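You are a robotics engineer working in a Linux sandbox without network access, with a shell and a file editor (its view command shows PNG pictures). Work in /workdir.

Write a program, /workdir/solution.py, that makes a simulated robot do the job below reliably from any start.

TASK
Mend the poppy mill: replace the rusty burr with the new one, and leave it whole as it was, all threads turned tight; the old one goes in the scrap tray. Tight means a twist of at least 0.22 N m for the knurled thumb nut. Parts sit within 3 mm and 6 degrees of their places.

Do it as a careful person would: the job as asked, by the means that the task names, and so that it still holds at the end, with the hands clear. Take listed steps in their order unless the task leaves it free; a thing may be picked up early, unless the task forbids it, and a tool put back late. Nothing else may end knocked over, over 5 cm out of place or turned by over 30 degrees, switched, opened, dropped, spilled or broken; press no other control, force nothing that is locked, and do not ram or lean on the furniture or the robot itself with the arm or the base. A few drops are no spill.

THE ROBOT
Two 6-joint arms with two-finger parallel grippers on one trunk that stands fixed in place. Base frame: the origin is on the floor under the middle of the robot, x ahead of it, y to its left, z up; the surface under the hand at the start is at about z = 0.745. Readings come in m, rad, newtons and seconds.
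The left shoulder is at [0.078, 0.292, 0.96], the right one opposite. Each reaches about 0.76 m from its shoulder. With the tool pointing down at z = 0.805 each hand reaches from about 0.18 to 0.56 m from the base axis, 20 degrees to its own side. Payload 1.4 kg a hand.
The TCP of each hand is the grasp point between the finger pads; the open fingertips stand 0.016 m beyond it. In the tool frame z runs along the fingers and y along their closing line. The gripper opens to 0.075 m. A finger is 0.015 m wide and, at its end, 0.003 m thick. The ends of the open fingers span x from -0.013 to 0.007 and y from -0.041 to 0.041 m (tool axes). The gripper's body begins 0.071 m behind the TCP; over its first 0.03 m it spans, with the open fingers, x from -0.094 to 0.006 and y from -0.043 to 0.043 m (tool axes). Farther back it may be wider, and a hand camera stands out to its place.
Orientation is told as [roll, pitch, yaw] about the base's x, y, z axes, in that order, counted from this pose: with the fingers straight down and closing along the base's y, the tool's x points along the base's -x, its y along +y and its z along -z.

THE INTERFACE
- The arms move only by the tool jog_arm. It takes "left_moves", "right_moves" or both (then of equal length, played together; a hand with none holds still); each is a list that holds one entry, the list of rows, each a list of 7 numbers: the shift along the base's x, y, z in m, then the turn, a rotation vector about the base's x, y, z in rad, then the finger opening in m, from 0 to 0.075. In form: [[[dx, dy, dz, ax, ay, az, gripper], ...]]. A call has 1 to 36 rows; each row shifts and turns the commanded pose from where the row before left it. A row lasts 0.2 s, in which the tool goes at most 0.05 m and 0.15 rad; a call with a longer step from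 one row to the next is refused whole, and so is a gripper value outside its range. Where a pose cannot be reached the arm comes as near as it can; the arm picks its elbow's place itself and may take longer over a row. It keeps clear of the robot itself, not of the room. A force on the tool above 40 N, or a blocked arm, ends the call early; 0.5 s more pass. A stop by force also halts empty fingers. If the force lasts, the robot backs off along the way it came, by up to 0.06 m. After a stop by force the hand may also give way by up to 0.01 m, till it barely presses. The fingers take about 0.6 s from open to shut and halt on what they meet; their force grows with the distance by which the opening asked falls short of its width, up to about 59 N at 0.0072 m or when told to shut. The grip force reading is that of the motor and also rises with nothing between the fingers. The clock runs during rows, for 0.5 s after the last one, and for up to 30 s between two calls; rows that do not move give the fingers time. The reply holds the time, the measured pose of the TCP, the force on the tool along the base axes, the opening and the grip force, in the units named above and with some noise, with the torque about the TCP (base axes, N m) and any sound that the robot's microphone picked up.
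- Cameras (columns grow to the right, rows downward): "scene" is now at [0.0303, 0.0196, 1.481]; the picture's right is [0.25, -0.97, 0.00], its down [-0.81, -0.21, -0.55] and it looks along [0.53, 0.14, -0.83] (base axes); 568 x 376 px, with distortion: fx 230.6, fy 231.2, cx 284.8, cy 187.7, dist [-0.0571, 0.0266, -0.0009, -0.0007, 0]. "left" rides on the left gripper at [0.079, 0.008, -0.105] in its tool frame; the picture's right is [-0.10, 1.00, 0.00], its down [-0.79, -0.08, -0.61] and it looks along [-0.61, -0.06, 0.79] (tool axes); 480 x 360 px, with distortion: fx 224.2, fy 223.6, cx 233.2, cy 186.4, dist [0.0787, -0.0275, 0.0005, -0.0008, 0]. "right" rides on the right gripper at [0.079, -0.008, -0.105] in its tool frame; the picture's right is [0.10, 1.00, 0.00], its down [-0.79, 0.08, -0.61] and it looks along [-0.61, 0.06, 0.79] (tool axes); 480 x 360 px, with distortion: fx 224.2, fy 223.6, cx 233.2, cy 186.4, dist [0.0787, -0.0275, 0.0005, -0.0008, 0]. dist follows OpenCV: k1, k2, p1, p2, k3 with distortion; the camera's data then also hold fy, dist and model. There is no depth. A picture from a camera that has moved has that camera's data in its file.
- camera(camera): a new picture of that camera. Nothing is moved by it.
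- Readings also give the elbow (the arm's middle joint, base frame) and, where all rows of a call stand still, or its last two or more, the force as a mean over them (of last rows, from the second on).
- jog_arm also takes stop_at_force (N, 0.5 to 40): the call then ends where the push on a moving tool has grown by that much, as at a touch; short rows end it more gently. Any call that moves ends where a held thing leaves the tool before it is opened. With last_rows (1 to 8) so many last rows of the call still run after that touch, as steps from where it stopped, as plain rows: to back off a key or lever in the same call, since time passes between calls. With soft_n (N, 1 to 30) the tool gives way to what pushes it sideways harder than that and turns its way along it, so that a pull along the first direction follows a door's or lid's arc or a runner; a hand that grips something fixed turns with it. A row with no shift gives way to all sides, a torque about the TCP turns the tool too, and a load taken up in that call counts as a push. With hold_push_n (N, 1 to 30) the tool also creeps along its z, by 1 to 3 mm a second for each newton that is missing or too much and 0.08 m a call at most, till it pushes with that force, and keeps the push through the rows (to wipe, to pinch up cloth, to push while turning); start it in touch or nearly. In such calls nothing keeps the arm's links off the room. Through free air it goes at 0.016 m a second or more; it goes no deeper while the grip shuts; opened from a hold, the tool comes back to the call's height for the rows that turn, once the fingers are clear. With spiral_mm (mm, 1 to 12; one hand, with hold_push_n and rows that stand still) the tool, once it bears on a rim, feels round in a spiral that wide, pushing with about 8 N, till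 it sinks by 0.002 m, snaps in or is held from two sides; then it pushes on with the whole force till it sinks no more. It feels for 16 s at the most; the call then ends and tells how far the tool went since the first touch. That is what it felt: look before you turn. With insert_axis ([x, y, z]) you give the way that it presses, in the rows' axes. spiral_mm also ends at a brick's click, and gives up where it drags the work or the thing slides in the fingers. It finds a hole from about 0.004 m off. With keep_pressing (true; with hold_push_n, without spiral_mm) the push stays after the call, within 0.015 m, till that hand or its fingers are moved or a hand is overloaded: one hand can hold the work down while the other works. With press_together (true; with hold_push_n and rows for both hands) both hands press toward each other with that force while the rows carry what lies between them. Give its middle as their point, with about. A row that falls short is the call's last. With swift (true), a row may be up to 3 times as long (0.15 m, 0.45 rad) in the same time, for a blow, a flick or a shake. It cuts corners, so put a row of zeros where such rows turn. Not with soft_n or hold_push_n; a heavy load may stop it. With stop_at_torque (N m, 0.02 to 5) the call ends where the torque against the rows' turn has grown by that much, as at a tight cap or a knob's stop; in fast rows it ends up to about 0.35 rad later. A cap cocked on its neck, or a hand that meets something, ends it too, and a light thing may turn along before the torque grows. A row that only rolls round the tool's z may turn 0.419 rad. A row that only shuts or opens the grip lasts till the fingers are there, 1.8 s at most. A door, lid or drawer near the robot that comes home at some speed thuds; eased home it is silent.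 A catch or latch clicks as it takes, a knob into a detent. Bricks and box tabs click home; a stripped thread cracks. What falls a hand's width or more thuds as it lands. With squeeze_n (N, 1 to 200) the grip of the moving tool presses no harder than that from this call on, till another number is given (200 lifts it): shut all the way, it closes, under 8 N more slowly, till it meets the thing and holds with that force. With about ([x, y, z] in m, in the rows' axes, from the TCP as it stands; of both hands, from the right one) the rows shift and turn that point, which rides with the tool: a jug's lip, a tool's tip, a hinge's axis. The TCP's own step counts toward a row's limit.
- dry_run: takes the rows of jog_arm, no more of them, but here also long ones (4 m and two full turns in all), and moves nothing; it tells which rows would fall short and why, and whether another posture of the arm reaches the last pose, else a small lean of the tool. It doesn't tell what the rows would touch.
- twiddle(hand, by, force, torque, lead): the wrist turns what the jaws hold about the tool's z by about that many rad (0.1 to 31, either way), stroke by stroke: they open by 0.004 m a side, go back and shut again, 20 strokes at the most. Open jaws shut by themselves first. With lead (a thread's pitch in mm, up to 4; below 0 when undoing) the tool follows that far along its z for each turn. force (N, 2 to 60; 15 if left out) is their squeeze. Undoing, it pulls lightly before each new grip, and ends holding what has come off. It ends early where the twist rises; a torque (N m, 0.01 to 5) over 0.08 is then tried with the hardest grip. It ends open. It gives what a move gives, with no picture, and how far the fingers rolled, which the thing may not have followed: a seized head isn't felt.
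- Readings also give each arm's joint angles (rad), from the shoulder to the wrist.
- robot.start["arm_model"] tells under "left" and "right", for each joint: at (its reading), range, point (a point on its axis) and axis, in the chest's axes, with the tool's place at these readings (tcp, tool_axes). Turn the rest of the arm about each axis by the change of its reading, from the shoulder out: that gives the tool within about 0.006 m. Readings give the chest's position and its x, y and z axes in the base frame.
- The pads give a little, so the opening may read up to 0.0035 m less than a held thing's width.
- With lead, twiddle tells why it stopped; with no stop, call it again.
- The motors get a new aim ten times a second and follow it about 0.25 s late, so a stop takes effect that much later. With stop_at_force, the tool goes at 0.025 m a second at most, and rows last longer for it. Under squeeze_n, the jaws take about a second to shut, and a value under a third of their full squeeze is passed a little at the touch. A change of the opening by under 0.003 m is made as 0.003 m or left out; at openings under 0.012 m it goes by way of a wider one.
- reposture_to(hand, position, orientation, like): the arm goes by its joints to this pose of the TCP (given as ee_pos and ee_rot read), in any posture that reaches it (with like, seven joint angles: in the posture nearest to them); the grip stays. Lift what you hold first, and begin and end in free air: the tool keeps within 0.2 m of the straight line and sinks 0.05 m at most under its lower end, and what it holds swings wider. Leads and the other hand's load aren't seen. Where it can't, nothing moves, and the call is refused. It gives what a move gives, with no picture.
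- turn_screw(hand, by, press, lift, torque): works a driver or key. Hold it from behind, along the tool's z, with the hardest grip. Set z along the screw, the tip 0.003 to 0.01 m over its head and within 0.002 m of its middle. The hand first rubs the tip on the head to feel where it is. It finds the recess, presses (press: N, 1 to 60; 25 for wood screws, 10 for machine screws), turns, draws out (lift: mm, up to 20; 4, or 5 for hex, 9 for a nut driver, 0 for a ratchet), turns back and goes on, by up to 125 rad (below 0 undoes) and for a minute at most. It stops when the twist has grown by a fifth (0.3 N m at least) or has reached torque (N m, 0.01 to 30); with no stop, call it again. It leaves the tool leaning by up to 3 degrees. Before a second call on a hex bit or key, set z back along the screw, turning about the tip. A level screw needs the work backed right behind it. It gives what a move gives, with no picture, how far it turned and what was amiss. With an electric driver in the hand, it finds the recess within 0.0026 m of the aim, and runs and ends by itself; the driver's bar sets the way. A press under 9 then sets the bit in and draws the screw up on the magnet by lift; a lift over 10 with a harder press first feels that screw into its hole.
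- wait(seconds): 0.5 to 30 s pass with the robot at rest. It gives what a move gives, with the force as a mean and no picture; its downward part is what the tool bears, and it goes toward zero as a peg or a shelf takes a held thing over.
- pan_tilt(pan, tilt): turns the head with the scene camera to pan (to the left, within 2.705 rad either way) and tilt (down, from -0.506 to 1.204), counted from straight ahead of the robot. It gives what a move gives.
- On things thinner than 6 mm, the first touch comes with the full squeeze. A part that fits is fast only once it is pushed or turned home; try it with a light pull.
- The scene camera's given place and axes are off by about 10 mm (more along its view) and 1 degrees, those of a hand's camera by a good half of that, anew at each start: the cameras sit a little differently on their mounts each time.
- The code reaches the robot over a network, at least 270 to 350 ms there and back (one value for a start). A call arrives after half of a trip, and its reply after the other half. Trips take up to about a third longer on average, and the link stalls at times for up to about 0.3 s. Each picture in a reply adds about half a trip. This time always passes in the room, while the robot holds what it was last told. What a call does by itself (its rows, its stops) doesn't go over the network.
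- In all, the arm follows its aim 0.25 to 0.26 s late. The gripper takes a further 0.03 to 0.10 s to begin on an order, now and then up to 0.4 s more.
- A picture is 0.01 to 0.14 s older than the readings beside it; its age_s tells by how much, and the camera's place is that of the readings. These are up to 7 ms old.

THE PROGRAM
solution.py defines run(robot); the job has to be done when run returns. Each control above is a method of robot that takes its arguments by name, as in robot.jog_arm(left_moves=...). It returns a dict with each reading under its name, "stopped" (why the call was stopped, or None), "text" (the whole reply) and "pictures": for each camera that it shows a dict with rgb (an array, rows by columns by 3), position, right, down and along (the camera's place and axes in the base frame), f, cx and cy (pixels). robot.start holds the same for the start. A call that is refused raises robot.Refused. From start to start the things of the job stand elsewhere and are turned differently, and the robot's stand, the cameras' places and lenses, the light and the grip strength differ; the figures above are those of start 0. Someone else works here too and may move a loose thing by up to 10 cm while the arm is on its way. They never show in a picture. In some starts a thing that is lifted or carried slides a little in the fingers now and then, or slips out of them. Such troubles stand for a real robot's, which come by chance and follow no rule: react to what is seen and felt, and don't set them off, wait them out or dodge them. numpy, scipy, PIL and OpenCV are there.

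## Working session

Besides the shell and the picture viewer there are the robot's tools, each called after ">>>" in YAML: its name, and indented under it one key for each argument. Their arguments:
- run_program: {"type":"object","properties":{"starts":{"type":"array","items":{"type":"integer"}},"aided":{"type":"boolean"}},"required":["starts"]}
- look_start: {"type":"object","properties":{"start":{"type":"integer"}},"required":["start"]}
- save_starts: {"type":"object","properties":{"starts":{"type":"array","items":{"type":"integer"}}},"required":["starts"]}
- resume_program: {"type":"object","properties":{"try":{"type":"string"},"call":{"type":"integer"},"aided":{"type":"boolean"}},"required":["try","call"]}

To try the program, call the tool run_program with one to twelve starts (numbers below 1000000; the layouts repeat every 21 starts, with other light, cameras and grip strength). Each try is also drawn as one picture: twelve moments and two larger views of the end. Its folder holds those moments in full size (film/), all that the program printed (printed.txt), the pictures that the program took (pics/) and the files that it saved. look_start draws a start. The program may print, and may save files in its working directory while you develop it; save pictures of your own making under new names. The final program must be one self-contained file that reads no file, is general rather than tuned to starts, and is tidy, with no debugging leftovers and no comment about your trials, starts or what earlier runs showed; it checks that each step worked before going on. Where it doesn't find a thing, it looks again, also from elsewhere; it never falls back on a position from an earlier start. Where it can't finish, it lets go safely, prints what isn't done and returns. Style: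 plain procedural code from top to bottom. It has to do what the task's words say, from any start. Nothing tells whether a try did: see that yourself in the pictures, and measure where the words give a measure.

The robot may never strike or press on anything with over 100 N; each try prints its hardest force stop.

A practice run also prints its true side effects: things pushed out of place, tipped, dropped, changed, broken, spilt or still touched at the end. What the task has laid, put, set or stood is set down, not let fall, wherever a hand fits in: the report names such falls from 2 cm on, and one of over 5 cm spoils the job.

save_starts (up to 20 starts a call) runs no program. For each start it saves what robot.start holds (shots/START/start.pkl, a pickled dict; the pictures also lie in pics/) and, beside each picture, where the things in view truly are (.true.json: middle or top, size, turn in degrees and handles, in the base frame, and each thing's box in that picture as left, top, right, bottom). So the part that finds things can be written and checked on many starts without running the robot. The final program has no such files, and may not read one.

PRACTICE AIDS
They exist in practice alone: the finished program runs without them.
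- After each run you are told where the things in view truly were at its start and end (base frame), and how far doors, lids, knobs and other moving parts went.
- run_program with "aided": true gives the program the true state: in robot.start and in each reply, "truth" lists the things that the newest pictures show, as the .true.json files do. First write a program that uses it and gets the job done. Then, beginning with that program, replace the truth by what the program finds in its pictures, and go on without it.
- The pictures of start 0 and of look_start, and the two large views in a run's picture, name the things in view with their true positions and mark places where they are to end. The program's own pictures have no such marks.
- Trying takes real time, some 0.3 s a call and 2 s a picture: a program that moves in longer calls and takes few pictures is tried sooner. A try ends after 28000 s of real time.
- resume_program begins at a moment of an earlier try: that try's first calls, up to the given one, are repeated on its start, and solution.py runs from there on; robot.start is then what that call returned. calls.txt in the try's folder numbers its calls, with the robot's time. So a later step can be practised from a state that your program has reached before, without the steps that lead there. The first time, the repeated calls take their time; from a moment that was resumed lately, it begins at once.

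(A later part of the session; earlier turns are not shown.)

>>> resume_program:
  try: "028_start0"
  call: 345
  aided: true

```text
start 0: the program ran to its end; ended at 922 s after 199 calls; force stops 0; side effects: none; picture: runs/032_start0/film.png
truly, at the start (base frame, m): poppy mill foot middle [0.441, 0.165, 0.821], turned -83.0 degrees; new burr middle [0.528, 0.369, 0.757], turned -105.0 degrees; dark runner middle [0.441, 0.165, 0.809], turned -83.0 degrees; brass hopper middle [0.441, 0.165, 0.837], turned -83.0 degrees; mill crank middle [0.445, 0.131, 0.868], turned -83.0 degrees; thrust collar middle [0.441, 0.165, 0.867], turned -83.0 degrees; knurled thumb nut middle [0.441, 0.165, 0.88], turned -83.0 degrees; axle cap middle [0.441, 0.165, 0.896], turned -83.0 degrees; rusty burr middle [0.441, 0.165, 0.793], turned -83.0 degrees; scrap top [0.543, -0.088, 0.749], turned -113.0 degrees; serviette middle [0.544, -0.363, 0.766], its own corners [[0.512, -0.341, 0.746], [0.521, -0.447, 0.746], [0.634, -0.363, 0.757], [0.534, -0.266, 0.746]], 22% lying open; scrap tray middle [0.543, -0.088, 0.756], turned -113.0 degrees; spares board middle [0.528, 0.369, 0.75], turned -105.0 degrees
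truly, at the end (base frame, m): poppy mill foot middle [0.441, 0.165, 0.821], turned -83.0 degrees; new burr middle [0.441, 0.164, 0.793], turned -84.0 degrees; dark runner middle [0.442, 0.164, 0.809], turned -82.0 degrees; brass hopper middle [0.441, 0.165, 0.837], turned -81.0 degrees; mill crank middle [0.445, 0.132, 0.868], turned -83.0 degrees; knurled thumb nut middle [0.441, 0.165, 0.88], turned -19.0 degrees; axle cap middle [0.441, 0.165, 0.896], turned -85.0 degrees; rusty burr middle [0.548, -0.089, 0.755], turned -141.0 degrees; scrap top [0.543, -0.088, 0.749], turned -113.0 degrees; serviette middle [0.544, -0.363, 0.766], its own corners [[0.512, -0.341, 0.746], [0.521, -0.447, 0.746], [0.634, -0.363, 0.757], [0.534, -0.266, 0.746]], 22% lying open; spares board middle [0.528, 0.369, 0.75], turned -105.0 degrees
calls 544 t 922.3 real 847
```

```bash
cd /workdir && cut -c1-165 runs/032_start0/log.txt | sed -n '1,/=== step 13/p' | grep -v "> find_on\|> pick_up\|> fetch"
```

```text
345 578 === step 10
345 578 > put_on hopper
346 582 drive p=[-178.9 142.5 77.1] yaw=29 w=75.0 miss [-1.6 0.2 -0.9] 
347 582 table True share=0.79 n=109 d=[-0.7 3.3 -0.9][0.1 0.1 -0.1] sweep=0.72 | hopper [-178. 145.1 23.5] yaw=28.9 ERR=[-0. 3.1 -0.5] true 29,0
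347 582 yaw 0.46000561389056116 hopper [-178. 145.1 23.5] yaw=30.2 ERR=[-0. 3.1 -0.5] true 29,0
348 585 drive p=[-180.2 144.8 30.6] yaw=29 w=75.0 miss [-2.2 -0.3 -0.4] 
349 586 nudge miss [-0.6 -0.6 -0.2]
350 587 fingers 0.0 p=[-178.7 144.5 30.9] yaw=29 w=54.5
351 589 drive p=[-180.5 143.6 46.2] yaw=29 w=54.5 miss [-0.7 -0.8 1.2] z=15.3 
351 589 > thread_on hopper -1.422
352 594 drive p=[7.4 -41.9 198.1] yaw=-82 w=54.5 miss [1.1 -0.1 6.2] z=167.2 
353 594 held True share=0.75 n=100 d=[-0.3 -0.1 -0.9][0.3 0.1 0.] hold [-0.8 -0.3 31.8] lean 0.4
353 594 mill True share=0.93 n=178 d=[-2.5 0.2 -2.6][-0.4 0.3 0.2] sweep=0.97 | hopper [8.7 -44. 191.8] yaw=-81.6 tilt=[-1.2 -1.] ERR=[-0.3 -0. 0.8] true -81,2
354 596 drive p=[2.8 1.3 191.2] yaw=-82 w=54.5 miss [2.7 0.2 -0.6] z=159.4 
355 596 held True share=0.77 n=99 d=[0.2 0.1 0.1][0. -0.2 -0.] hold [-0.8 -0.1 31.7] lean 0.4
355 596 mill True share=1.00 n=124 d=[-0.3 2.3 -0.8][0.5 0.1 0.1] sweep=0.95 | hopper [2. 0.8 183.] yaw=-81.5 tilt=[-0.9 -0.2] ERR=[0. 1.8 1.] true -81,1
359 601 nudge miss [-0. 0.2 1.]
360 603 drive push 2.5 p=[0.1 1. 180.2] yaw=-82 w=54.5 miss [0.4 -0.3 0.6] z=148.5 F=-2.6
361 605 drive push 2.5 p=[-0. 0.5 175.3] yaw=-82 w=54.5 miss [0.4 -0.8 2.1] z=143.6 F=-1.6
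361 605 > slide_home hopper 0.068
362 608 drive p=[0.2 -0.2 110.] yaw=-96 w=54.5 miss [1.5 -1.6 -0.7] z=78.3 
363 609 drive push 3 p=[1.7 1.2 107.9] yaw=-95 w=54.5 miss [-0.2 0.7 -0.8] z=76.2 F=1.2
364 610 drive push 8 p=[1.1 -0.4 107.8] yaw=-96 w=54.5 miss [-0.7 -1.6 -0.1] z=76.1 F=2.6
365 610 spy hopper [0.9 -1.4 99.6] yaw=-95.4 tilt=[-0.7 0.3] ERR=[0.9 -1.4 1.6] true -95,0 mill yaw -83.0
366 612 drive push -2 p=[-0.2 2.5 111.3] yaw=-95 w=54.5 miss [1.1 1.2 0.6] z=79.6 F=-6.5
367 614 drive p=[-0.7 1.6 117.4] yaw=-82 w=54.5 miss [-0.7 0.6 3.7] z=85.7 
368 615 drive p=[0.4 1.1 115.8] yaw=-82 w=54.5 miss [0.4 0.1 6.2] z=84.2 
369 617 drive push 3 p=[1. 0.9 102.5] yaw=-82 w=54.5 miss [-0.5 0.3 -2.1] z=70.8 F=-1.3
370 618 drive push 8 p=[0.8 -0.4 102.1] yaw=-82 w=54.5 miss [-0.3 -1.3 -0.4] z=70.4 F=2.4
371 618 spy hopper [0.8 -1.4 93.9] yaw=-81.6 tilt=[-0.8 -0.] ERR=[0.8 -1.4 1.9] true -81,1 mill yaw -83.0
372 620 fingers 0.075 p=[0.2 0.2 101.5] yaw=-82 w=74.5
373 622 drive p=[-1.7 0.3 126.9] yaw=-82 w=74.5 miss [-1.7 0.3 -2.1] 
374 622 mill True share=0.86 n=208 d=[0.1 -0.2 0.6][-0.1 -0.1 0.1] sweep=0.74 | 
374 622 === step 11
374 622 > put_on collar
375 629 drive p=[-181.8 62.4 40.6] yaw=65 w=45.5 miss [-4.1 -1.3 -1.4] 
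376 629 table True share=0.74 n=53 d=[-1. -1.2 0.7][0. -0. 0.1] sweep=0.99 | collar [-178.6 62.8 6.] yaw=-0.4 ERR=[-0.6 0.8 -0.] true -84,0
377 631 drive p=[-183.1 62. 10.6] yaw=64 w=45.5 miss [-4.5 -0.8 -1.4] 
378 632 drive p=[-176.6 63.6 14.] yaw=65 w=45.5 miss [2. 0.8 2.] 
380 634 nudge miss [0.9 0.5 0.8]
381 636 fingers 0.0 p=[-177.7 63.1 13.1] yaw=65 w=22.0
382 637 drive p=[-176.2 63.6 28.7] yaw=65 w=22.0 miss [1.4 0.5 0.6] z=15.6 
382 637 > thread_on collar 1.308
383 641 drive p=[7.9 26.6 178.9] yaw=75 w=22.0 miss [1. 0.9 4.8] z=165.8 
384 641 held True share=0.94 n=34 d=[0.2 0.1 -0.9][-0. 0. -0.] hold [-4.3 -0.1 13.4] lean -20.0
384 641 mill True share=0.83 n=175 d=[-0.8 -1. -0.8][-0.4 -0.1 -0.1] sweep=0.86 | collar [9.8 26.9 171.9] yaw=9.7 tilt=[-0.8 0.4] ERR=[-0.2 -0.1 1.9] true -75,1
385 643 drive p=[1.1 1.9 175.5] yaw=75 w=22.0 miss [1.1 1.3 1.5] z=161.5 
386 643 held True share=0.85 n=33 d=[-0.2 0.1 -0.2][-0. 0. -0.] hold [-4.4 0.1 13.6] lean -20.0
386 643 mill True share=0.96 n=106 d=[0.5 -0.4 0.7][0.1 0. -0.1] sweep=0.85 | collar [0.4 1.7 166.6] yaw=9.7 tilt=[-0.5 0.2] ERR=[-0.6 0.7 1.6] true -75,0
391 649 nudge miss [0.3 0.1 0.7]
392 651 drive push 2.5 p=[0.3 0.6 166.1] yaw=75 w=21.7 miss [1.3 -0.1 6.7] z=151.9 F=5.8
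393 653 drive push 2.5 p=[0.4 0.6 166.1] yaw=76 w=21.7 miss [1. -0. 7.] z=151.9 F=5.3
394 655 drive push -1 p=[1. 0. 173.6] yaw=76 w=21.7 miss [0. -0.6 1.6] z=159.4 F=-1.3
395 655 held True share=0.73 n=33 d=[0.3 -0.1 0.4][0. -0. -0.] hold [-4.3 -0.2 13.2] lean -20.0
395 655 mill True share=0.97 n=103 d=[0.1 1.8 0.3][0.1 -0. 0.] sweep=0.86 | collar [1.4 -2.7 165.6] yaw=10.5 tilt=[0.5 2.9] ERR=[0.4 1.3 1.6] true -75,3
396 656 drive p=[0.1 -1.1 172.6] yaw=75 w=21.7 miss [0.2 -1.6 0.8] z=158.8 
401 662 nudge miss [0.4 -0.1 1.5]
402 664 drive push 2.5 p=[-0.4 1.7 156.2] yaw=75 w=21.7 miss [0.8 1. -2.7] z=142.4 F=1.7
402 664 > slide_home collar 0.116
403 666 drive p=[0.3 0.1 138.6] yaw=75 w=21.7 miss [0.5 -0.5 1.] z=124.8 
404 668 drive push 3 p=[0.4 1.7 129.6] yaw=76 w=21.7 miss [0.5 1.2 -0.4] z=115.8 F=5.4
405 669 drive push 8 p=[0.8 3. 129.3] yaw=76 w=21.7 miss [0.4 1.4 -0.3] z=115.5 F=6.9
406 669 spy collar [0.9 2.5 121.5] yaw=10.6 tilt=[-0. -0.] ERR=[0.9 2.5 -0.5] true -76,0 mill yaw -83.0
407 670 fingers 0.046 p=[-2.1 6.3 122.9] yaw=76 w=45.7
408 672 drive p=[-0.7 -0.5 157.5] yaw=76 w=45.7 miss [-0.7 -0.5 -0.5] 
409 672 mill True share=0.86 n=171 d=[-1.1 -1.1 1.][-0.4 0.2 0.] sweep=0.82 | 
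409 672 === step 12
409 672 > put_on nut
410 676 drive p=[-99.7 105.3 41.7] yaw=87 w=56.8 miss [-0.8 2.2 -2.3] 
411 676 table True share=0.93 n=61 d=[-1.3 1.6 -0.][0.1 -0. 0.] sweep=0.80 | nut [-100.1 104.6 7.] yaw=12.4 ERR=[0.9 2.6 -0.] true 79,0
412 678 drive p=[-99.5 104.4 12.1] yaw=87 w=56.8 miss [0.7 -0.2 0.1] 
412 678 nudge miss [0.7 -0.2 0.1]
413 679 fingers 0.0 p=[-99.6 104.6 12.6] yaw=87 w=34.3
414 681 drive p=[-98.5 105.2 28.8] yaw=87 w=34.3 miss [1.3 0.6 1.4] z=16.2 
414 681 > thread_on nut 1.308
415 684 drive p=[8. 29.2 176.1] yaw=75 w=34.3 miss [-0.3 -1.6 2.5] z=163.5 
416 684 held True share=0.85 n=46 d=[-0.5 -1.6 0.][0. 0. -0.] hold [-2.6 0. 12.4] lean -19.9
416 684 mill True share=0.67 n=172 d=[-0.9 -0.4 -1.1][-0.3 -0.2 -0.1] sweep=0.86 | nut [9.7 27. 171.9] yaw=0.3 tilt=[-0.3 -0.2] ERR=[-0.3 -1. 2.9] true 68,0
417 687 drive p=[-0.3 2.2 172.4] yaw=75 w=34.3 miss [-0.8 0.6 -0.1] z=159.9 
418 687 held True share=0.72 n=46 d=[-0.3 -0.3 0.9][0. -0. 0.] hold [-2. 0.2 11.7] lean -19.9
418 687 mill True share=0.99 n=85 d=[0.2 -0.7 0.8][0.2 -0. -0.] sweep=0.85 | nut [-1.3 1.7 166.7] yaw=0.4 tilt=[-0.3 0.2] ERR=[-0.3 -0.3 3.7] true 68,0
421 690 nudge miss [-0.1 0.2 2.5]
422 693 drive push 2.5 p=[-0. 3. 154.7] yaw=75 w=34.3 miss [1. 0.7 -2.3] z=143.2 F=0.2
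422 693 > slide_home nut 0.135
423 695 drive push 3 p=[1.4 2.1 150.2] yaw=75 w=34.0 miss [0.6 0.2 3.5] z=138.6 F=2.1
424 696 drive push 8 p=[0.7 3.1 148.9] yaw=75 w=34.0 miss [-0.7 1. -1.3] z=137.2 F=5.3
425 697 drive push 8 p=[0.7 2.8 148.8] yaw=75 w=34.0 miss [-0. -0.3 -0.1] z=137.1 F=6.0
426 697 spy nut [-0.1 0.9 144.1] yaw=0.5 tilt=[0.1 0.2] ERR=[-0.1 0.9 2.1] true 70,0 mill yaw -83.0
427 699 fingers 0.057 p=[-1.8 6.6 143.6] yaw=75 w=57.0
428 700 drive p=[-1.4 -0.2 175.2] yaw=75 w=57.0 miss [-1.4 -0.2 -0.8] 
429 700 mill True share=0.88 n=164 d=[-1.3 -0.7 0.4][-0.1 -0.1 -0.] sweep=0.75 | 
429 700 === step 13
```

```bash
cd /workdir && cut -c1-165 runs/032_start0/log.txt | sed -n '/=== step 13/,$p' | grep -v "> find_on\|> pick_up\|> fetch"
```

```text
429 700 === step 13
429 700 > screw_down
430 705 drive p=[-1.6 0.1 167.] yaw=-20 w=62.0 miss [-1.5 0.1 2.] 
431 705 mill True share=0.90 n=198 d=[0.1 -0.3 0.7][-0.2 -0.1 0.] sweep=0.72 | 
432 707 drive p=[1.3 -0.2 147.2] yaw=-20 w=62.0 miss [1.3 -0.2 1.7] 
433 708 fingers 0.062 p=[1. -0.9 147.9] yaw=-20 w=62.0
434 711 drive p=[-0.8 -0.7 144.3] yaw=85 w=62.0 miss [-0.8 -0.7 -1.2] 
435 712 fingers 0.0 p=[-0.3 -1.3 143.7] yaw=85 w=35.0
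436 717 drive p=[1.9 0.9 144.] yaw=-125 w=35.0 miss [1.9 0.9 -0.7] 
436 717 twist -0.05 Tz 0.04
437 719 fingers 0.062 p=[1.9 1.1 143.6] yaw=-125 w=62.0
438 723 drive p=[0.5 0.2 145.2] yaw=85 w=62.0 miss [-0.1 -0.3 -0.5] 
439 724 fingers 0.0 p=[0.4 -0.1 144.5] yaw=85 w=34.5
440 729 drive p=[1.3 0.3 144.1] yaw=-125 w=34.3 miss [1.3 0.3 0.] 
440 729 twist 0.04 Tz 0.1
441 731 fingers 0.062 p=[1. 0.3 143.7] yaw=-125 w=62.2
442 735 drive p=[-1. -0.8 144.1] yaw=85 w=62.2 miss [-1.2 -1.2 -0.5] 
443 736 fingers 0.0 p=[-0.2 -1.8 143.6] yaw=85 w=33.5
444 741 drive p=[2. 0.9 143.2] yaw=-125 w=33.5 miss [2. 0.9 -0.1] 
444 741 twist 0.03 Tz 0.08
445 743 fingers 0.062 p=[2.1 1.1 142.8] yaw=-125 w=61.5
446 746 drive p=[-0.9 -0. 143.2] yaw=85 w=61.5 miss [-1.9 -1. -0.6] 
447 748 fingers 0.0 p=[-0.1 -0.9 142.8] yaw=85 w=34.3
448 753 drive p=[1.5 0.1 142.6] yaw=-125 w=34.3 miss [1.5 0.1 0.1] 
448 753 twist 0.09 Tz 0.06
449 754 fingers 0.062 p=[0.9 0.8 141.8] yaw=-125 w=62.2
450 758 drive p=[0.2 -0. 143.3] yaw=84 w=62.2 miss [-1.6 -1.1 0.1] 
451 759 fingers 0.0 p=[-0.1 -1.2 143.1] yaw=85 w=34.8
452 764 drive p=[1.1 -0.1 142.7] yaw=-125 w=34.8 miss [1.2 -0.1 0.9] 
452 764 twist 0.08 Tz 0.07
453 766 fingers 0.062 p=[1. 0.1 142.3] yaw=-125 w=61.7
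454 770 drive p=[-1. 0.6 141.9] yaw=84 w=61.7 miss [-2.6 -0.4 0.1] 
455 771 fingers 0.0 p=[-0.2 -0.7 141.5] yaw=84 w=35.0
456 776 drive p=[1.1 -0.1 141.4] yaw=-125 w=35.0 miss [1.1 -0.1 0.3] 
456 776 twist 0.04 Tz 0.04
457 778 fingers 0.062 p=[0.9 -0.3 141.] yaw=-125 w=62.0
458 782 drive p=[0.4 -0.4 141.3] yaw=85 w=62.0 miss [-2. -0.9 0.2] 
459 783 fingers 0.0 p=[0.1 -1.5 140.6] yaw=85 w=34.8
460 788 drive p=[1.4 0.2 140.6] yaw=-125 w=34.8 miss [1.4 0.2 0.2] 
460 788 twist 0.07 Tz 0.09
461 790 fingers 0.062 p=[1.3 0. 140.2] yaw=-125 w=61.7
462 793 drive p=[-1. 0.4 139.] yaw=85 w=61.7 miss [-3.1 -0.5 -1.2] 
463 795 fingers 0.0 p=[-0.1 -0.6 138.5] yaw=85 w=34.0
464 800 drive p=[1.3 0.1 138.6] yaw=-125 w=33.8 miss [1.3 0.1 -1.1] 
465 801 twist 0.02 Tz 0.07
466 802 fingers 0.062 p=[0. 0. 137.7] yaw=-125 w=61.7
467 806 drive p=[0.1 -0.3 141.3] yaw=85 w=61.7 miss [-2.8 -0.9 0.7] 
468 808 fingers 0.0 p=[0. -1.3 139.4] yaw=85 w=34.3
469 810 drive p=[-2.2 -1.2 138.6] yaw=40 w=33.8 miss [-2.2 -1.2 -1.] 
470 811 twist 0.07 Tz 0.08
471 813 drive p=[-2.1 0.1 138.3] yaw=-6 w=33.8 miss [-2.1 0.1 -1.1] 
472 814 twist 0.06 Tz 0.08
473 816 drive p=[-0.2 0.4 139.] yaw=-52 w=33.8 miss [-0.2 0.4 -0.1] 
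474 817 twist -0.01 Tz 0.08
475 819 drive p=[1. 0.3 139.] yaw=-98 w=33.8 miss [1. 0.3 0.] 
476 820 twist 0.03 Tz 0.03
477 822 drive p=[1. -0. 139.3] yaw=-125 w=33.8 miss [1. -0. 0.4] 
478 823 twist -0.02 Tz 0.06
479 824 fingers 0.062 p=[0.9 0.1 139.] yaw=-125 w=61.7
480 828 drive p=[-0.2 0.5 138.7] yaw=85 w=61.7 miss [-3. -0.3 0.1] 
481 829 fingers 0.0 p=[-0.1 -0.5 137.9] yaw=85 w=34.5
482 831 drive p=[-1.9 -0.8 137.] yaw=39 w=34.3 miss [-1.9 -0.8 -1.8] 
483 832 twist 0.02 Tz 0.06
484 834 drive p=[-1.7 0.1 137.2] yaw=-6 w=34.3 miss [-1.7 0.1 -1.4] 
485 836 twist 0.02 Tz 0.06
486 838 drive p=[-0.2 0.1 137.9] yaw=-52 w=34.3 miss [-0.2 0.1 -0.6] 
487 839 twist -0.00 Tz 0.09
488 841 drive p=[0.7 0.5 138.3] yaw=-98 w=33.8 miss [0.7 0.5 -0.2] 
489 842 twist 0.04 Tz 0.08
490 843 drive p=[1.1 -0.2 138.1] yaw=-125 w=33.8 miss [1.1 -0.2 -0.4] 
491 844 twist 0.02 Tz 0.08
492 846 fingers 0.062 p=[1.2 0.2 137.7] yaw=-125 w=61.7
493 850 drive p=[0.3 -1.2 138.2] yaw=85 w=61.7 miss [-2.6 -1.6 -0.2] 
494 851 fingers 0.0 p=[-0.2 -2.4 138.] yaw=85 w=34.5
495 853 drive p=[-2.9 -1.5 136.8] yaw=40 w=34.5 miss [-2.9 -1.5 -1.7] 
496 854 twist 0.07 Tz 0.12
497 856 drive p=[-3.1 0.1 136.6] yaw=-5 w=34.5 miss [-3.1 0.1 -1.9] 
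498 857 twist 0.13 Tz 0.22
499 860 drive p=[-1.1 1. 137.7] yaw=-49 w=34.5 miss [-1.1 1. -0.8] 
500 860 twist 0.38 Tz 0.42
501 862 drive p=[-0.7 1.2 137.6] yaw=-62 w=34.5 miss [-0.7 1.2 -0.9] 
502 863 twist 0.54 Tz 0.52
503 864 fingers 0.057 p=[-1.4 1.2 136.4] yaw=-64 w=56.5
503 864 === step 14
503 864 > put_on cap
504 870 drive p=[-123.7 41.8 44.2] yaw=74 w=39.5 miss [-3.4 0.3 -1.3] 
505 870 table True share=1.00 n=34 d=[-2.4 0.1 0.1][0. -0. 0.] sweep=0.84 | cap [-122.5 41.6 8.] yaw=0.2 ERR=[0.5 1.6 -0.] true -83,0
506 872 drive p=[-126. 40.7 11.6] yaw=74 w=39.5 miss [-3.5 -1. -0.9] 
507 873 nudge miss [0.6 -0.9 -1.1]
508 875 fingers 0.0 p=[-121.4 40.4 11.5] yaw=74 w=16.8
509 876 drive p=[-122.2 41.1 26.6] yaw=74 w=16.8 miss [-0.8 0.7 0.1] z=15.1 
509 876 > thread_on cap 1.308
510 880 drive p=[6.5 22.4 174.6] yaw=75 w=16.8 miss [0.9 1.6 2.1] z=163.1 
511 880 held True share=0.85 n=13 d=[-0.9 -1.5 -1.1][0. 0. 0.] hold [-3.5 0.5 12.1] lean -19.9
511 880 mill True share=0.84 n=172 d=[-0.7 -0.9 -0.][0.2 -0.2 -0.] sweep=0.85 | cap [7.3 23. 170.2] yaw=1.1 tilt=[-0.4 0.3] ERR=[0.3 1. 0.2] true -83,0
512 882 drive p=[0.5 1.4 174.2] yaw=75 w=16.8 miss [-0.2 0.7 1.7] z=161.6 
513 882 held True share=0.58 n=12 d=[0.9 2.6 -0.5][3.4 -0.9 0.] hold [-6.3 0.3 11.6] lean -23.4
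513 882 mill True share=0.92 n=126 d=[0.8 -0.1 0.4][0. -0.1 0.] sweep=0.88 | cap [0.4 2.6 168.8] yaw=1.0 tilt=[-1.3 -3.3] ERR=[0.4 2.6 -0.2] true -83,1
514 884 drive p=[0. -0.8 174.3] yaw=75 w=16.8 miss [-0. 0.4 3.1] z=161.2 
519 889 nudge miss [0. -0.1 0.7]
520 891 drive push 2.5 p=[-1. -1. 162.9] yaw=74 w=16.8 miss [0.7 0.3 4.9] z=149.8 F=4.5
521 893 drive push 2.5 p=[-0.8 -1.1 162.8] yaw=74 w=16.8 miss [1.1 -0.2 6.9] z=149.6 F=5.6
522 894 drive push 16 p=[-0.9 -0.5 160.6] yaw=74 w=16.8 miss [-0.1 0.7 -2.2] z=147.4 F=15.7
523 896 drive push 16 p=[-0.8 -0.1 160.4] yaw=74 w=16.8 miss [0.1 0.4 -0.1] z=147.3 F=16.0
524 896 spy cap [-0.9 1.2 155.3] yaw=0.5 tilt=[0.5 -1.5] ERR=[0.1 5.2 -4.7] true -83,2 mill yaw -83.0
525 898 drive push 0.5 p=[-0.8 -1.8 164.5] yaw=74 w=16.8 miss [0. -1.7 4.1] z=151.4 F=3.2
526 900 drive push -1 p=[0.5 -2.2 175.7] yaw=74 w=16.8 miss [0.6 -0.4 4.5] z=162.6 F=0.9
527 900 held True share=1.00 n=13 d=[-0.7 -2.3 1.2][-0. 0. -0.] hold [-3.6 0.4 11.5] lean -23.4
527 900 mill True share=0.91 n=128 d=[0.3 0.3 0.2][-0.1 -0.1 0.] sweep=0.86 | cap [0.2 -4.2 171.7] yaw=0.5 tilt=[-1.4 -0.6] ERR=[0.2 -0.2 1.7] true -84,2
528 902 drive p=[0.2 0.4 172.9] yaw=75 w=16.8 miss [-0.4 -0.7 2.9] z=160.9 
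531 905 nudge miss [-0.3 -0.1 -0.7]
532 905 held True share=1.00 n=13 d=[-0. -0.1 0.8][-0. 0. -0.] hold [-3.2 0.3 10.8] lean -23.4
532 905 mill True share=0.95 n=129 d=[0.2 0.7 -0.7][0.1 -0. 0.1] sweep=0.88 | cap [-0. -0.5 166.7] yaw=0.4 tilt=[-1.1 -0.6] ERR=[-0. 0.5 1.7] true -84,2
532 905 nudge miss [0.1 -0.4 0.7]
533 908 drive push 2.5 p=[-0.3 1.1 156.2] yaw=74 w=16.8 miss [0.7 0.3 0.1] z=145.1 F=3.5
534 909 !! heard: snap
534 909 drive push 16 p=[0.5 2.4 152.9] yaw=74 w=16.8 miss [0.9 1.3 -3.3] z=141.7 F=14.7
535 911 drive push 16 p=[0.4 2. 152.6] yaw=74 w=16.8 miss [-0.1 -0.5 -0.2] z=141.5 F=16.0
536 911 spy cap [-0.3 0.8 149.5] yaw=0.2 tilt=[0. -1.5] ERR=[-1.3 0.8 -1.5] true -85,2 mill yaw -83.0
537 912 drive push 0.5 p=[0.3 1. 155.8] yaw=74 w=16.8 miss [-0.1 -1. 3.2] z=144.7 F=2.4
537 912 > slide_home cap 0.143
538 914 drive push 3 p=[0.9 2.6 154.9] yaw=75 w=16.5 miss [0.2 1.4 0.8] z=143.8 F=5.6
539 915 drive push 8 p=[0.7 2.7 154.1] yaw=74 w=16.8 miss [-0.2 0.1 -0.8] z=142.9 F=9.0
540 915 spy cap [0. 1.5 150.9] yaw=0.2 tilt=[-0.8 -0.6] ERR=[0. 1.5 -0.1] true -85,1 mill yaw -83.0
541 917 fingers 0.04 p=[-3.3 4. 152.4] yaw=74 w=39.8
542 918 drive p=[-2.3 -0.3 175.1] yaw=74 w=39.8 miss [-2.3 -0.3 -1.4] 
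543 918 mill True share=0.95 n=163 d=[-1.1 -0.7 0.9][0.1 0. -0.] sweep=0.85 | 
543 918 === step 15
543 918 > finish
544 922 drive p=[-219.2 316.4 225.1] yaw=34 w=39.8 miss [-2.7 1.6 5.1] 
```

View /workdir/runs/032_start0/film.png

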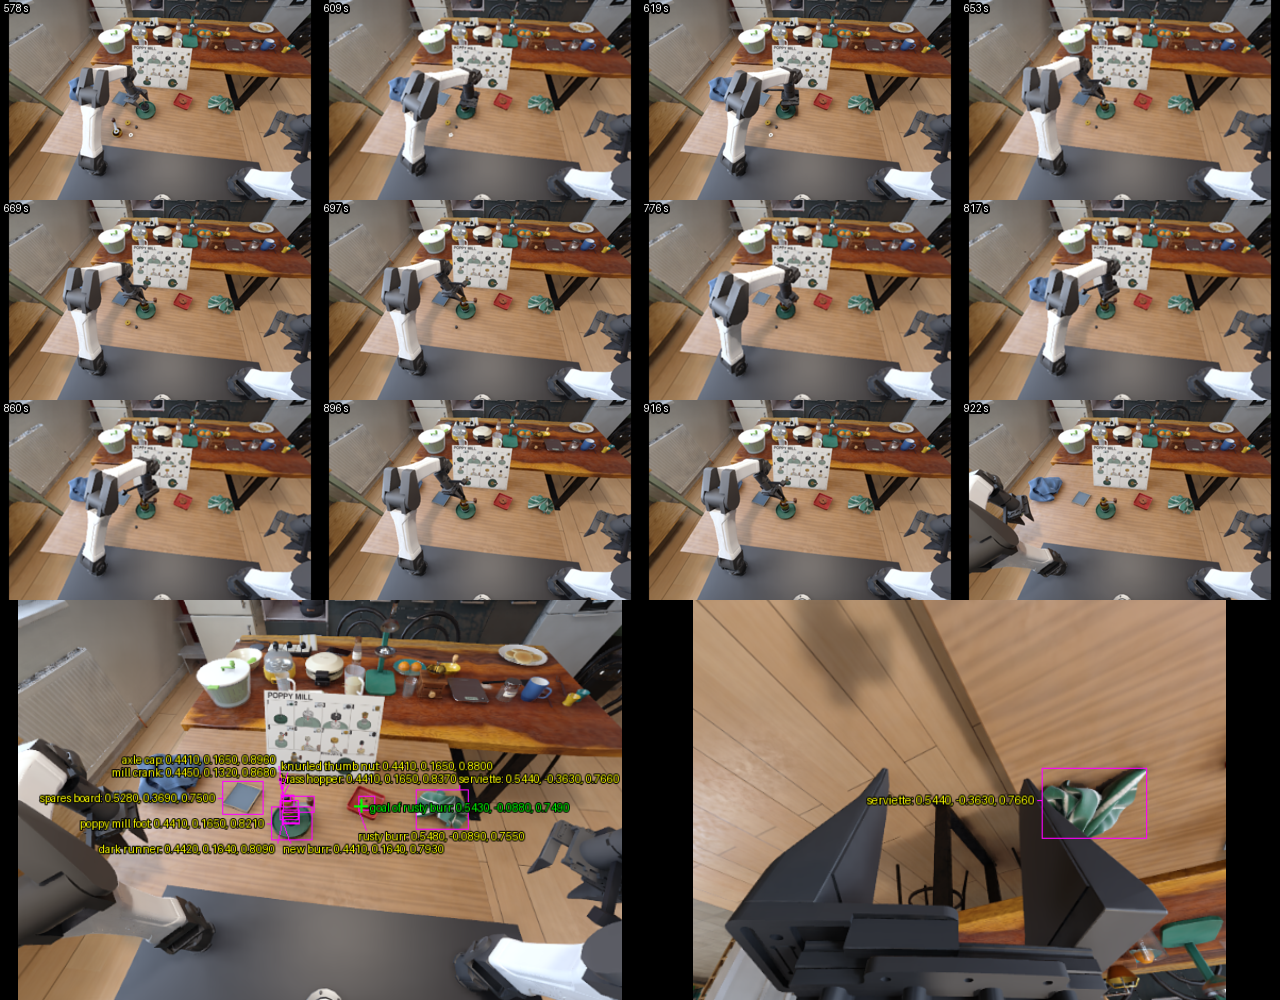

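```bash
cd /workdir; for d in runs/02[3-9]* runs/03*; do echo $d $(tail -1 $d/printed.txt) $(stat -c %y $d/printed.txt | cut -c12-19); done; nproc; uptime; ps aux --sort=-%cpu | head -5 | cut -c1-200; python replay.py 032_start0 >/dev/null; python mont.py v/a.png 4 .8 d/511_held.png d/513_held.png d/527_held.png d/505_table.png d/416_held.png d/418_held.png d/384_held.png d/395_held.png d/416_mill.png d/543_mill.png d/376_table.png d/411_table.png
```

```text
runs/023_start0 calls 15 t 26.4 real 38 14:46:22
runs/023_start12 calls 15 t 27.9 real 41 14:46:24
runs/024_start0 calls 171 t 308.3 real 559 14:58:00
runs/024_start12 calls 159 t 305.1 real 583 14:58:24
runs/024_start2 calls 100 t 220.2 real 429 14:55:49
runs/025_start0 calls 241 t 422.8 real 178 15:18:13
runs/026_start0 calls 342 t 602.2 real 466 15:32:37
runs/027_start0 calls 72 t 5.2 real 65 15:40:37
runs/028_start0 calls 345 t 577.8 real 282 15:52:53
runs/029_start0 calls 353 t 654.5 real 262 16:02:14
runs/030_start0 calls 345 t 578.1 real 0 16:09:08
runs/031_start0 calls 481 t 752.8 real 405 16:24:36
runs/032_start0 calls 544 t 922.3 real 847 16:43:07
2
 16:45:15 up  4:34,  0 users,  load average: 0.17, 0.11, 0.17
USER       PID %CPU %MEM    VSZ   RSS TTY      STAT START   TIME COMMAND
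root      3678  0.3  0.0      0     0 ?        I    15:15   0:20 [kdamond.0]
root         1  0.3  0.3  65584 13384 ?        S<Ll 12:10   0:54 /process_api --firecracker-init --addr 0.0.0.0:2024 --max-ws-buffer-size 32768 --block-local-connections --log-vsock-port 5002 --contro
root       444  0.0  0.0   5556  1120 ?        Sl   12:10   0:02 line_io_tools/binary_backend --uid 1000 --gid 1000 --startup-timeout 60 --env {"AWS_CA_BUNDLE": "/etc/ssl/certs/ca-certificates.crt", "
```

View /workdir/v/a.png

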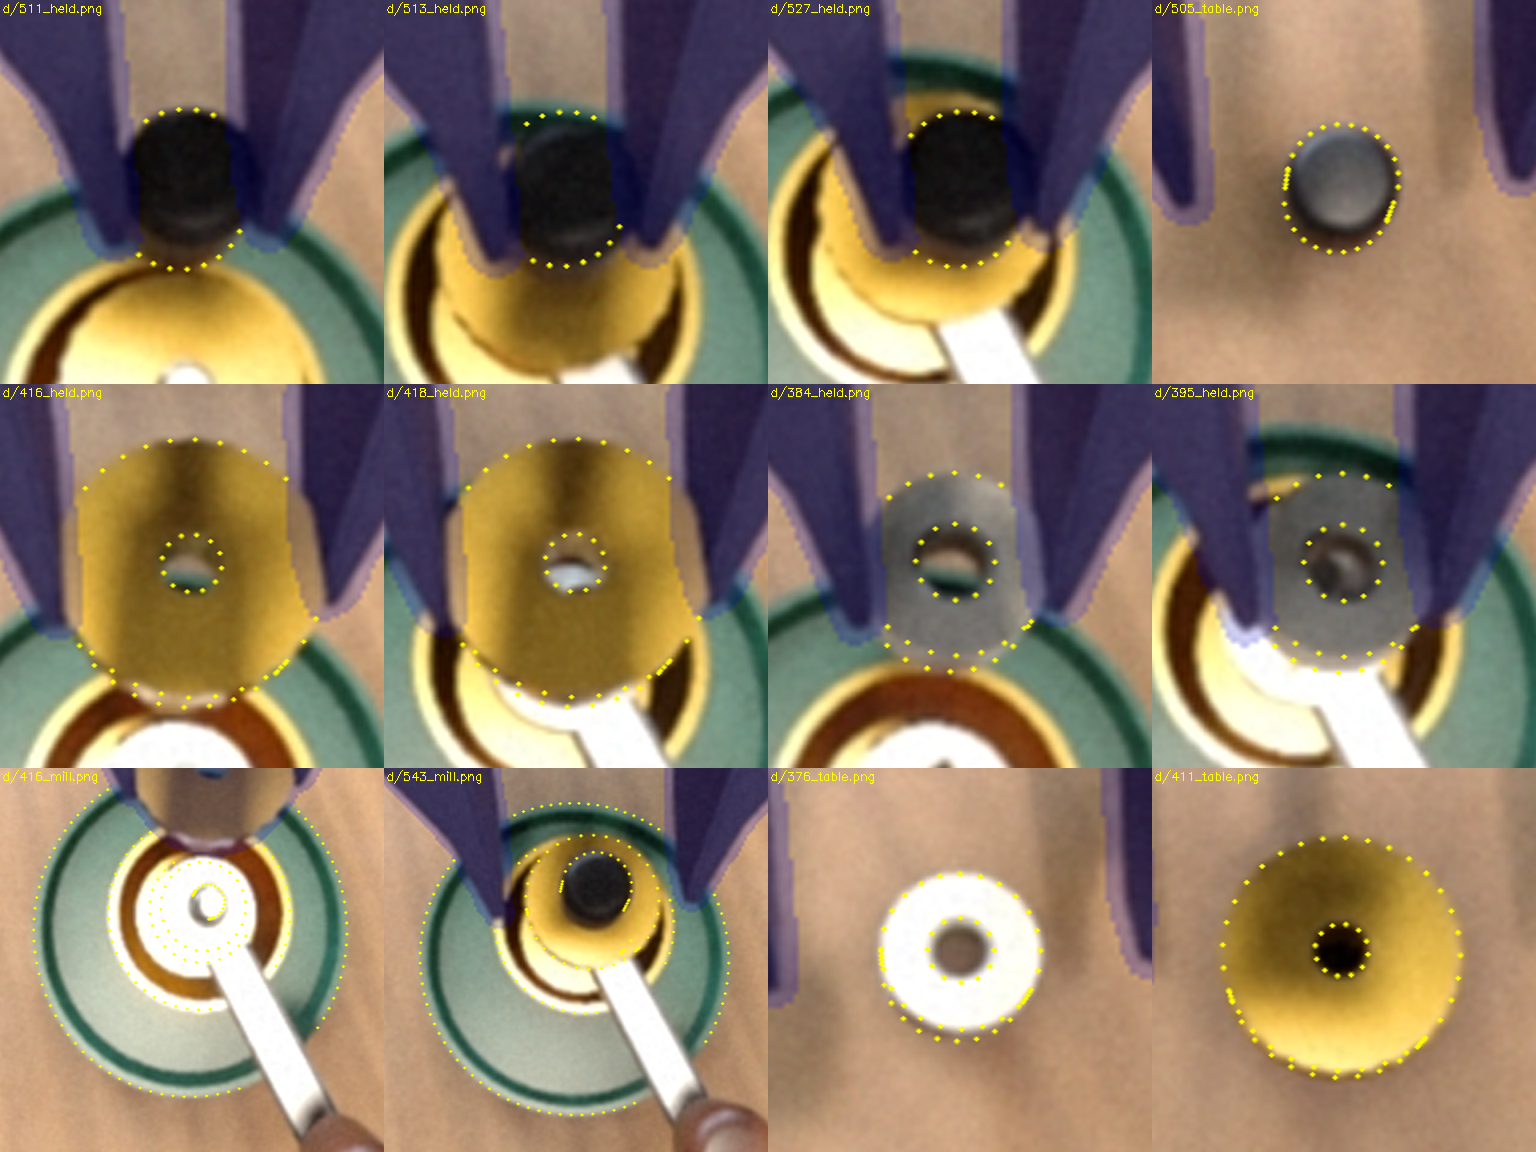

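```bash
cd /workdir && cat > /tmp/e.py <<'E'
import sys; sys.path.insert(0,'/workdir')
from ed import *
func('sight_held','''
def sight_held(arm, view):
    """Measure how the held part sits between the fingers, unless the picture shows it much worse
    than an earlier one did. The tilt of a flat part shows poorly, so that is changed only where
    nothing else explains the picture. Tells whether the part was seen."""
    part = arm.part
    closing, axis = arm.R[:, 1], part.R[:, 2]
    axes = np.kron(np.eye(2), np.c_[np.cross(closing, axis), closing, axis])
    roll = 1.5 if part is world.hopper else 0.1
    needed = max(0.55, arm.hold_share - 0.2)
    for shift, tilt in ((2.5, roll), (7.0, 6.0)):
        spread = np.array([shift * MM, (0.6 + roll / 2) * MM, shift * MM / 2, roll * DEG, tilt * DEG, 0.1 * DEG])
        share, p, R = fit(view, part, axes @ np.diag(spread ** 2) @ axes.T)
        if share > needed:
            arm.hold_p, arm.hold_R, arm.hold_share = arm.R.T @ (p - arm.p), arm.R.T @ R, max(share, arm.hold_share)
            set_joints(arm, arm.q)
            return True
        needed = max(needed, share + 0.15)
    return False
''')
rep('''    arm.part, arm.checked_at, part.place = part, None, "hand"''','''    arm.part, arm.hold_share, arm.checked_at, part.place = part, 0.0, None, "hand"''')
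rep('''def release(arm, place, p):
''','''def release(arm, place, p):
    """Ease off first, or the hand would shoot on when the fingers open."""
    set_fingers(arm, 0.0)
''')
rep('np.clip(r1 / (0.55 * MM), 24, 96)','np.clip(r1 / (0.55 * MM), 36, 96)')
func('check_mill','''
def check_mill(arm):
    """A picture that shows the mill where it stood, taken from where the hand is."""
    for _ in range(2):
        view = look(arm)
        if arm.part:
            sight_held(arm, view)
        if sight(arm, view, world.foot):
            return view
    raise Trouble("the mill is not seen where it stood")
''')
func('find_on_table','''
def find_on_table(arm, thing):
    """Look for a thing from where the hand is, then from above and from other sides."""
    for yaw, lean, reach in ((None, None, 0.02), (0, 5, 0.12), (60, 0, 0.12), (-60, 0, 0.2)):
        if yaw is not None:
            gaze(arm, thing.p, yaw * DEG, lean * DEG, 0.21)
        view = look(arm)
        if sight(arm, view, thing, reach):
            return view
    raise Trouble(f"the {thing.name} cannot be found")
''')
rep('''    for yaw, lean in angles * 2:
''','''    for number, (yaw, lean) in enumerate(angles * 2):
''')
rep('''sight(arm, view, thing)
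        if len(views)''','''sight(arm, view, thing, 0.12 * (number > len(views)))
        if len(views)''')
func('parking','''
def laying(arm, spot, lean):
    """Choices for the hand that sets down a part held at a lean."""
    return sideways(arm, spot, [lean])[:3] if lean < -12 * DEG else ahead(arm, spot, [lean])


def parking(arm, part, near):
    """Spots and yaws at which the held part can be set down."""
    for spot in free_spots(part, near):
        for yaw, _ in attitudes(arm, part, spot, laying(arm, spot, held_lean(arm))):
            if not part.extras or norm(spot + 0.07 * heading(yaw + yaw_of(part.R) - yaw_of(arm.R)) - world.foot.p) > 0.2:
                yield spot, yaw


def any_attitude(arm, part):
    """Attitudes in which a part can be taken as it lies, only to lay it somewhere else."""
    choices = ahead(arm, part.p, np.array([26, 32]) * DEG) + ahead(arm, part.p, np.array([12, 0, -15]) * DEG)
    if part.extras:
        choices = [(yaw_of(part.R) + side, lean * DEG) for lean in (0, 10, -10, 20, -20) for side in (0, np.pi)]
    return attitudes(arm, part, part.p, choices)
''')
rep('''    def any_way():
        choices = ahead(arm, part.p, np.array([26, 32]) * DEG)
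        if part.extras:
            choices = [(yaw_of(part.R) + side, tilt * DEG) for tilt in (0, 10, 20) for side in (0, np.pi)]
        return attitudes(arm, part, part.p, choices)

''','')
rep('pick_up(arm, part, any_way)','pick_up(arm, part, lambda: any_attitude(arm, part))')
rep('''    for pull in (0, 3, 7):
        go(arm, *held_pose(arm, world.foot.p + (AXLE_TOP + 0.009) * UP, yaw), step=0.015, push=-pull, free=False)
        if part.p[2] > AXLE_TOP + 0.002:
            break
    else:
        raise Trouble(f"the {part.name} does not come off")
    check_mill(arm)
    return True
''','''    lift_clear(part, yaw)
    check_mill(arm)
    return True


def lift_clear(part, yaw):
    arm = world.left
    for pull in (0, 3, 7, 18 if part is world.cap else 9):
        go(arm, *held_pose(arm, world.foot.p + (AXLE_TOP + 0.009) * UP, yaw), step=0.015, push=-pull, free=False)
        if part.p[2] > AXLE_TOP + 0.002:
            return
    raise Trouble(f"the {part.name} does not come off")
''')
func('handover_spots','''
def handover_spots():
    """Spots, with the left hand's yaw, where that hand can leave the rusty burr and the right one can take it."""
    left, right = world.left, world.right
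    left_lean, right_lean = held_lean(left) if left.part else -20 * DEG, tray_lean()
    for spot in free_spots(world.old, world.handover):
        if any(attitudes(right, world.old, spot, ahead(right, spot, [right_lean]))):
            for yaw, _ in attitudes(left, world.old, spot, laying(left, spot, left_lean)):
                yield spot, yaw
''')
func('scrap_rusty_burr','''
def take_over_rusty_burr():
    """Get the rusty burr into the right hand. Where that cannot reach it, the left one brings it nearer."""
    left, right, burr = world.left, world.right, world.old
    for _ in range(2):
        rest(left)
        calibrate(right, burr, 0.09, [(0, 10), (-30, 25)])
        gaze(right, world.tray.p, 0, 20 * DEG, 0.12)
        find_on_table(right, world.tray)
        if pick_up(right, burr, lambda: attitudes(right, burr, burr.p, ahead(right, burr.p, [tray_lean()]))):
            sight_held(right, look(right))
            return
        rest(right)
        if pick_up(left, burr, lambda: any_attitude(left, burr)):
            set_down(left, *first(handover_spots(), "hand over the rusty burr"))
    raise Trouble("the right hand cannot reach the rusty burr")


def in_tray(part):
    return np.abs((part.p - world.tray.p) @ world.tray.R)[:2].max() < 0.03


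def scrap_rusty_burr():
    arm, burr, tray = world.right, world.old, world.tray
    if not in_tray(burr):
        take_over_rusty_burr()
        for _ in range(4):
            aimed_at, yaw = tray.p, tray_attitude([held_lean(arm)], 0.0)[0]
            travel(arm, *held_pose(arm, tray.p + 0.045 * UP, yaw))
            find_on_table(arm, tray)
            if norm(tray.p - aimed_at) < 0.015:
                break
        go_exactly(arm, *held_pose(arm, tray.p + 0.016 * UP, yaw), 1.5 * MM, step=0.02)
        tray.place, burr.hue = "filled", np.float32([3, -2, 0])
        set_down(arm, tray.p + 0.004 * UP, yaw)
    if not in_tray(burr):
        raise Trouble("the rusty burr is not in the scrap tray")
    tray.place, burr.place = "table", "tray"
    rest(arm)
''')
rep('''    travel(arm, *held_pose(arm, place + 0.012 * UP, yaw))
''','''    if norm(part.p - place) > 0.02:
        travel(arm, *held_pose(arm, place + 0.012 * UP, yaw))
''')
rep('''            press(arm, 16)
''','''            press(arm, 24 if offset.any() else 16)
''')
rep('''def put_on(part):
    arm = world.left
''','''def put_on(part):
    """Put a part on the mill. One that has got there without being set home is taken off first."""
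    arm = world.left
    take_off(part)
''')
rep('''        if part is world.nut:
            unscrew(FREE_TURNS + 0.3 - (part.p[2] - part.seat) / PITCH)
''','''        if part is world.nut and part.p[2] < part.seat + FREE_TURNS * PITCH:
            unscrew(FREE_TURNS + 0.3 - (part.p[2] - part.seat) / PITCH)
''')
rep('''    turns = 0.0
    while turns < FREE_TURNS + 3:''','''    turns = FREE_TURNS - (nut.p[2] - nut.seat) / PITCH
    while turns < FREE_TURNS + 3:''')
func('finish','''
def finish():
    gaze(world.left, world.foot.p + 0.08 * UP, 0, 15 * DEG, 0.2)
    check_mill(world.left)
    rest(world.left)


# ---------------------------------------------------------------- when a step goes wrong

def on_axle(part):
    return norm((part.p - world.foot.p)[:2]) < 0.007 and part.p[2] < AXLE_TOP


def empty_hand(arm):
    """Set down what the hand holds, open it and take it out of the way."""
    if arm.part and on_axle(arm.part):
        lift_clear(arm.part, yaw_of(arm.R))
    if arm.part:
        set_down(arm, *first(parking(arm, arm.part, arm.p), f"set down the {arm.part.name}"))
    set_fingers(arm, max(arm.width, 0.062))
    rest(arm)


def find_mill():
    """Look at the mill afresh, as it may have been moved or turned."""
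    arm = world.left
    gaze(arm, world.foot.p + 0.05 * UP, 0, 10 * DEG, 0.22)
    view = find_on_table(arm, world.foot)
    if world.hopper.place == "mill":
        find_crank([view])


def find_lost(part):
    """Find a part that has slipped out of the fingers, under where that happened."""
    arm = world.left if part.p[1] > -0.05 else world.right
    part.place, part.R, part.doubt = "table", turn(yaw_of(part.R) * UP), 0.02
    part.p = np.r_[part.p[:2], 0.0]
    gaze(arm, part.p, 0, 5 * DEG, 0.21)
    find_on_table(arm, part)
    rest(arm)


def recover():
    """Get back to a known state, with the hands empty and every part found."""
    for part in world.things:
        if part.place == "lost" and on_axle(part):
            part.place, part.R = "mill", turn(yaw_of(part.R) * UP)
            part.p = world.foot.p + (part.seat + FREE_TURNS * PITCH * (part is world.nut)) * UP
            world.stack.append(part)
    for arm in sorted((world.left, world.right), key=lambda arm: arm.part is None):
        empty_hand(arm)
    if world.crank_yaw is not None:
        find_mill()
    for part in world.things:
        if part.place == "lost":
            find_lost(part)
''')
func('attempt','''
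def attempt(step, parts):
    """Do a step, up to four times. Tells whether it worked."""
    for number in range(4):
        try:
            if number:
                recover()
            step(*parts)
            return True
        except (Trouble, world.robot.Refused, np.linalg.LinAlgError) as trouble:
            print(f"Trouble: {trouble}.")
    return False


def give_up(undone):
    print("Not done: " + ", ".join(undone) + ".")
    for arm in (world.left, world.right):
        try:
            empty_hand(arm)
        except (Trouble, world.robot.Refused, np.linalg.LinAlgError) as trouble:
            print(f"The {arm.name} hand is not clear: {trouble}.")
''')
func('run','''
def run(robot):
    set_up(robot)
    steps = plan()
    for number, (step, parts, _) in enumerate(steps):
        if not attempt(step, parts):
            give_up([words for _, _, words in steps[number:]])
            return
    print("The mill is mended and the rusty burr is in the scrap tray.")
''')
rep('''    find_from_head([world.foot, world.new, world.tray])
''','''    world.crank_yaw = None
    find_from_head([world.foot, world.new, world.tray])
''')
E
python /tmp/e.py; sed -i "s/^def install(sol,r,f,draw=None,stop=None,data=None):/def install(sol,r,f,draw=None,stop=None,data=None):\n    sol.print=lambda *a:(print(r.n,*a),print(r.n,'PRINT',*a,file=f,flush=True))/" hooks.py; export OMP_NUM_THREADS=1; time python mock.py 0 2 | cut -c1-200
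```

```text
multiprocessing.pool.RemoteTraceback: 
"""
Traceback (most recent call last):
  File "/workdir/mock.py", line 10, in mock
    sol=dev.load(); W=sol.world; rng=np.random.default_rng(seed*100+k); L=layout(k,rng,jitter); out=[]; n=[0]; step=['']; UP=sol.UP
                      ^^^^^^^^^
AttributeError: module 'sol' has no attribute 'world'
"""

The above exception was the direct cause of the following exception:

Traceback (most recent call last):
  File "/workdir/mock.py", line 80, in <module>
    res=P.starmap(mock,[(k,s) for s in range(int(sys.argv[1]),int(sys.argv[2])) for k in range(20)])
AttributeError: module 'sol' has no attribute 'world'

real	3m53.001s
user	5m26.055s
sys	0m0.638s
```

```bash
cd /workdir && sed -i "s|def load(text=None,path='/tmp/sol_%d.py'%os.getpid()):|def load(text=None):\n    path='/tmp/sol_%d.py'%os.getpid()|" dev.py && export OMP_NUM_THREADS=1; (python mock.py v 17 1 > /tmp/m1.txt & python mock.py v 12 0 > /tmp/m2.txt; wait); cat /tmp/m1.txt /tmp/m2.txt | cut -c1-200;  (python mock.py v 17 0 > /tmp/m1.txt & python mock.py v 8 1 > /tmp/m2.txt; wait); tail -qn2 /tmp/m1.txt /tmp/m2.txt | cut -c1-200; ./go.sh "spy=True"
```

```text
    cap table [420. 180.   0.] yaw 77 rel 95 lean -20 [0.06, 0.68, 1.82, 0.65, 1.23, 1.35]
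    nut table [380. 240.   0.] yaw 84 rel 95 lean -20 [-0.12, 0.56, 2.07, 0.55, 1.23, 1.29]
    collar table [340. 160.   0.] yaw 68 rel 95 lean -20 [0.15, 0.52, 2.14, 0.51, 1.24, 1.29]
    hopper table [280. 220.   0.] yaw -20 rel 0 lean -10 [0.36, 0.4, 2.16, 0.7, 1.58, -0.03]
    runner table [320.  80.   0.] yaw 55 rel 95 lean -20 [0.42, 0.58, 2.03, 0.56, 1.23, 1.32]
    rusty burr table [300. -80.   0.] yaw 37 rel 95 lean -20 [0.81, 0.86, 1.46, 0.81, 1.23, 1.41]
    rusty burr table [572. -66.   4.] yaw 25 rel 0 lean 24 [0.46, 1.07, 0.95, 0.63, 1.59, 0.02]
    new burr table [400. 440.   0.] yaw -48 rel -70 lean 26 [-0.49, 0.52, 1.99, 0.47, 1.13, -1.34]
    new burr mill [535. 154.  42.] yaw 85 rel 103 lean -20 [0.11, 0.91, 1.16, 1.01, 1.22, 1.56]
    runner mill [535. 154.  54.] yaw 86 rel 103 lean -20 [0.11, 0.89, 1.16, 1.03, 1.22, 1.57]
    hopper mill [535. 154.  68.] yaw 92 rel 109 lean -20 [0.11, 0.79, 1.21, 1.05, 1.22, 1.68]
    collar mill [535. 154. 116.] yaw 87 rel 104 lean -20 [0.11, 0.81, 1.04, 1.21, 1.22, 1.59]
    nut mill [535. 154. 135.] yaw 87 rel 104 lean -20 [0.11, 0.81, 0.98, 1.28, 1.22, 1.59]
    cap mill [535. 154. 143.] yaw 87 rel 104 lean -20 [0.11, 0.81, 0.95, 1.31, 1.22, 1.59]
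17/1 mill [530. 166.] ok t=762 cpu=14 relays=['new']
    cap table [360.  60.   0.] yaw 56 rel 95 lean -20 [0.42, 0.71, 1.81, 0.64, 1.23, 1.4]
    nut table [300.  20.   0.] yaw 51 rel 100 lean -20 [0.6, 0.65, 1.94, 0.55, 1.23, 1.48]
    collar table [380. 120.   0.] yaw 66 rel 95 lean -20 [0.25, 0.67, 1.9, 0.6, 1.23, 1.38]
    hopper table [280. 120.   0.] yaw -109 rel -70 lean 15 [0.7, 0.25, 2.33, 0.43, 1.34, -1.19]
    runner table [360. 200.   0.] yaw 77 rel 95 lean -20 [0.0, 0.55, 2.14, 0.51, 1.24, 1.33]
    rusty burr table [ 260. -100.    0.] yaw 32 rel 95 lean -20 [0.9, 0.9, 1.43, 0.81, 1.23, 1.45]
12/0 mill [435. -25.] FAILED t=355 cpu=8 relays=[]
      FAIL putting the rusty burr in the scrap tray: the right hand finds no place to look from gaze < calibrate < take_over_rusty_burr < scrap_rusty_burr
    cap mill [526. 166. 143.] yaw 84 rel 100 lean -20 [0.07, 0.87, 0.88, 1.34, 1.19, 1.55]
17/0 mill [529. 166.] ok t=760 cpu=12 relays=['new']
    cap mill [487.  20. 143.] yaw 67 rel 100 lean -20 [0.43, 0.85, 0.99, 1.27, 1.21, 1.51]
8/1 mill [457.  24.] ok t=763 cpu=10 relays=['new']
```

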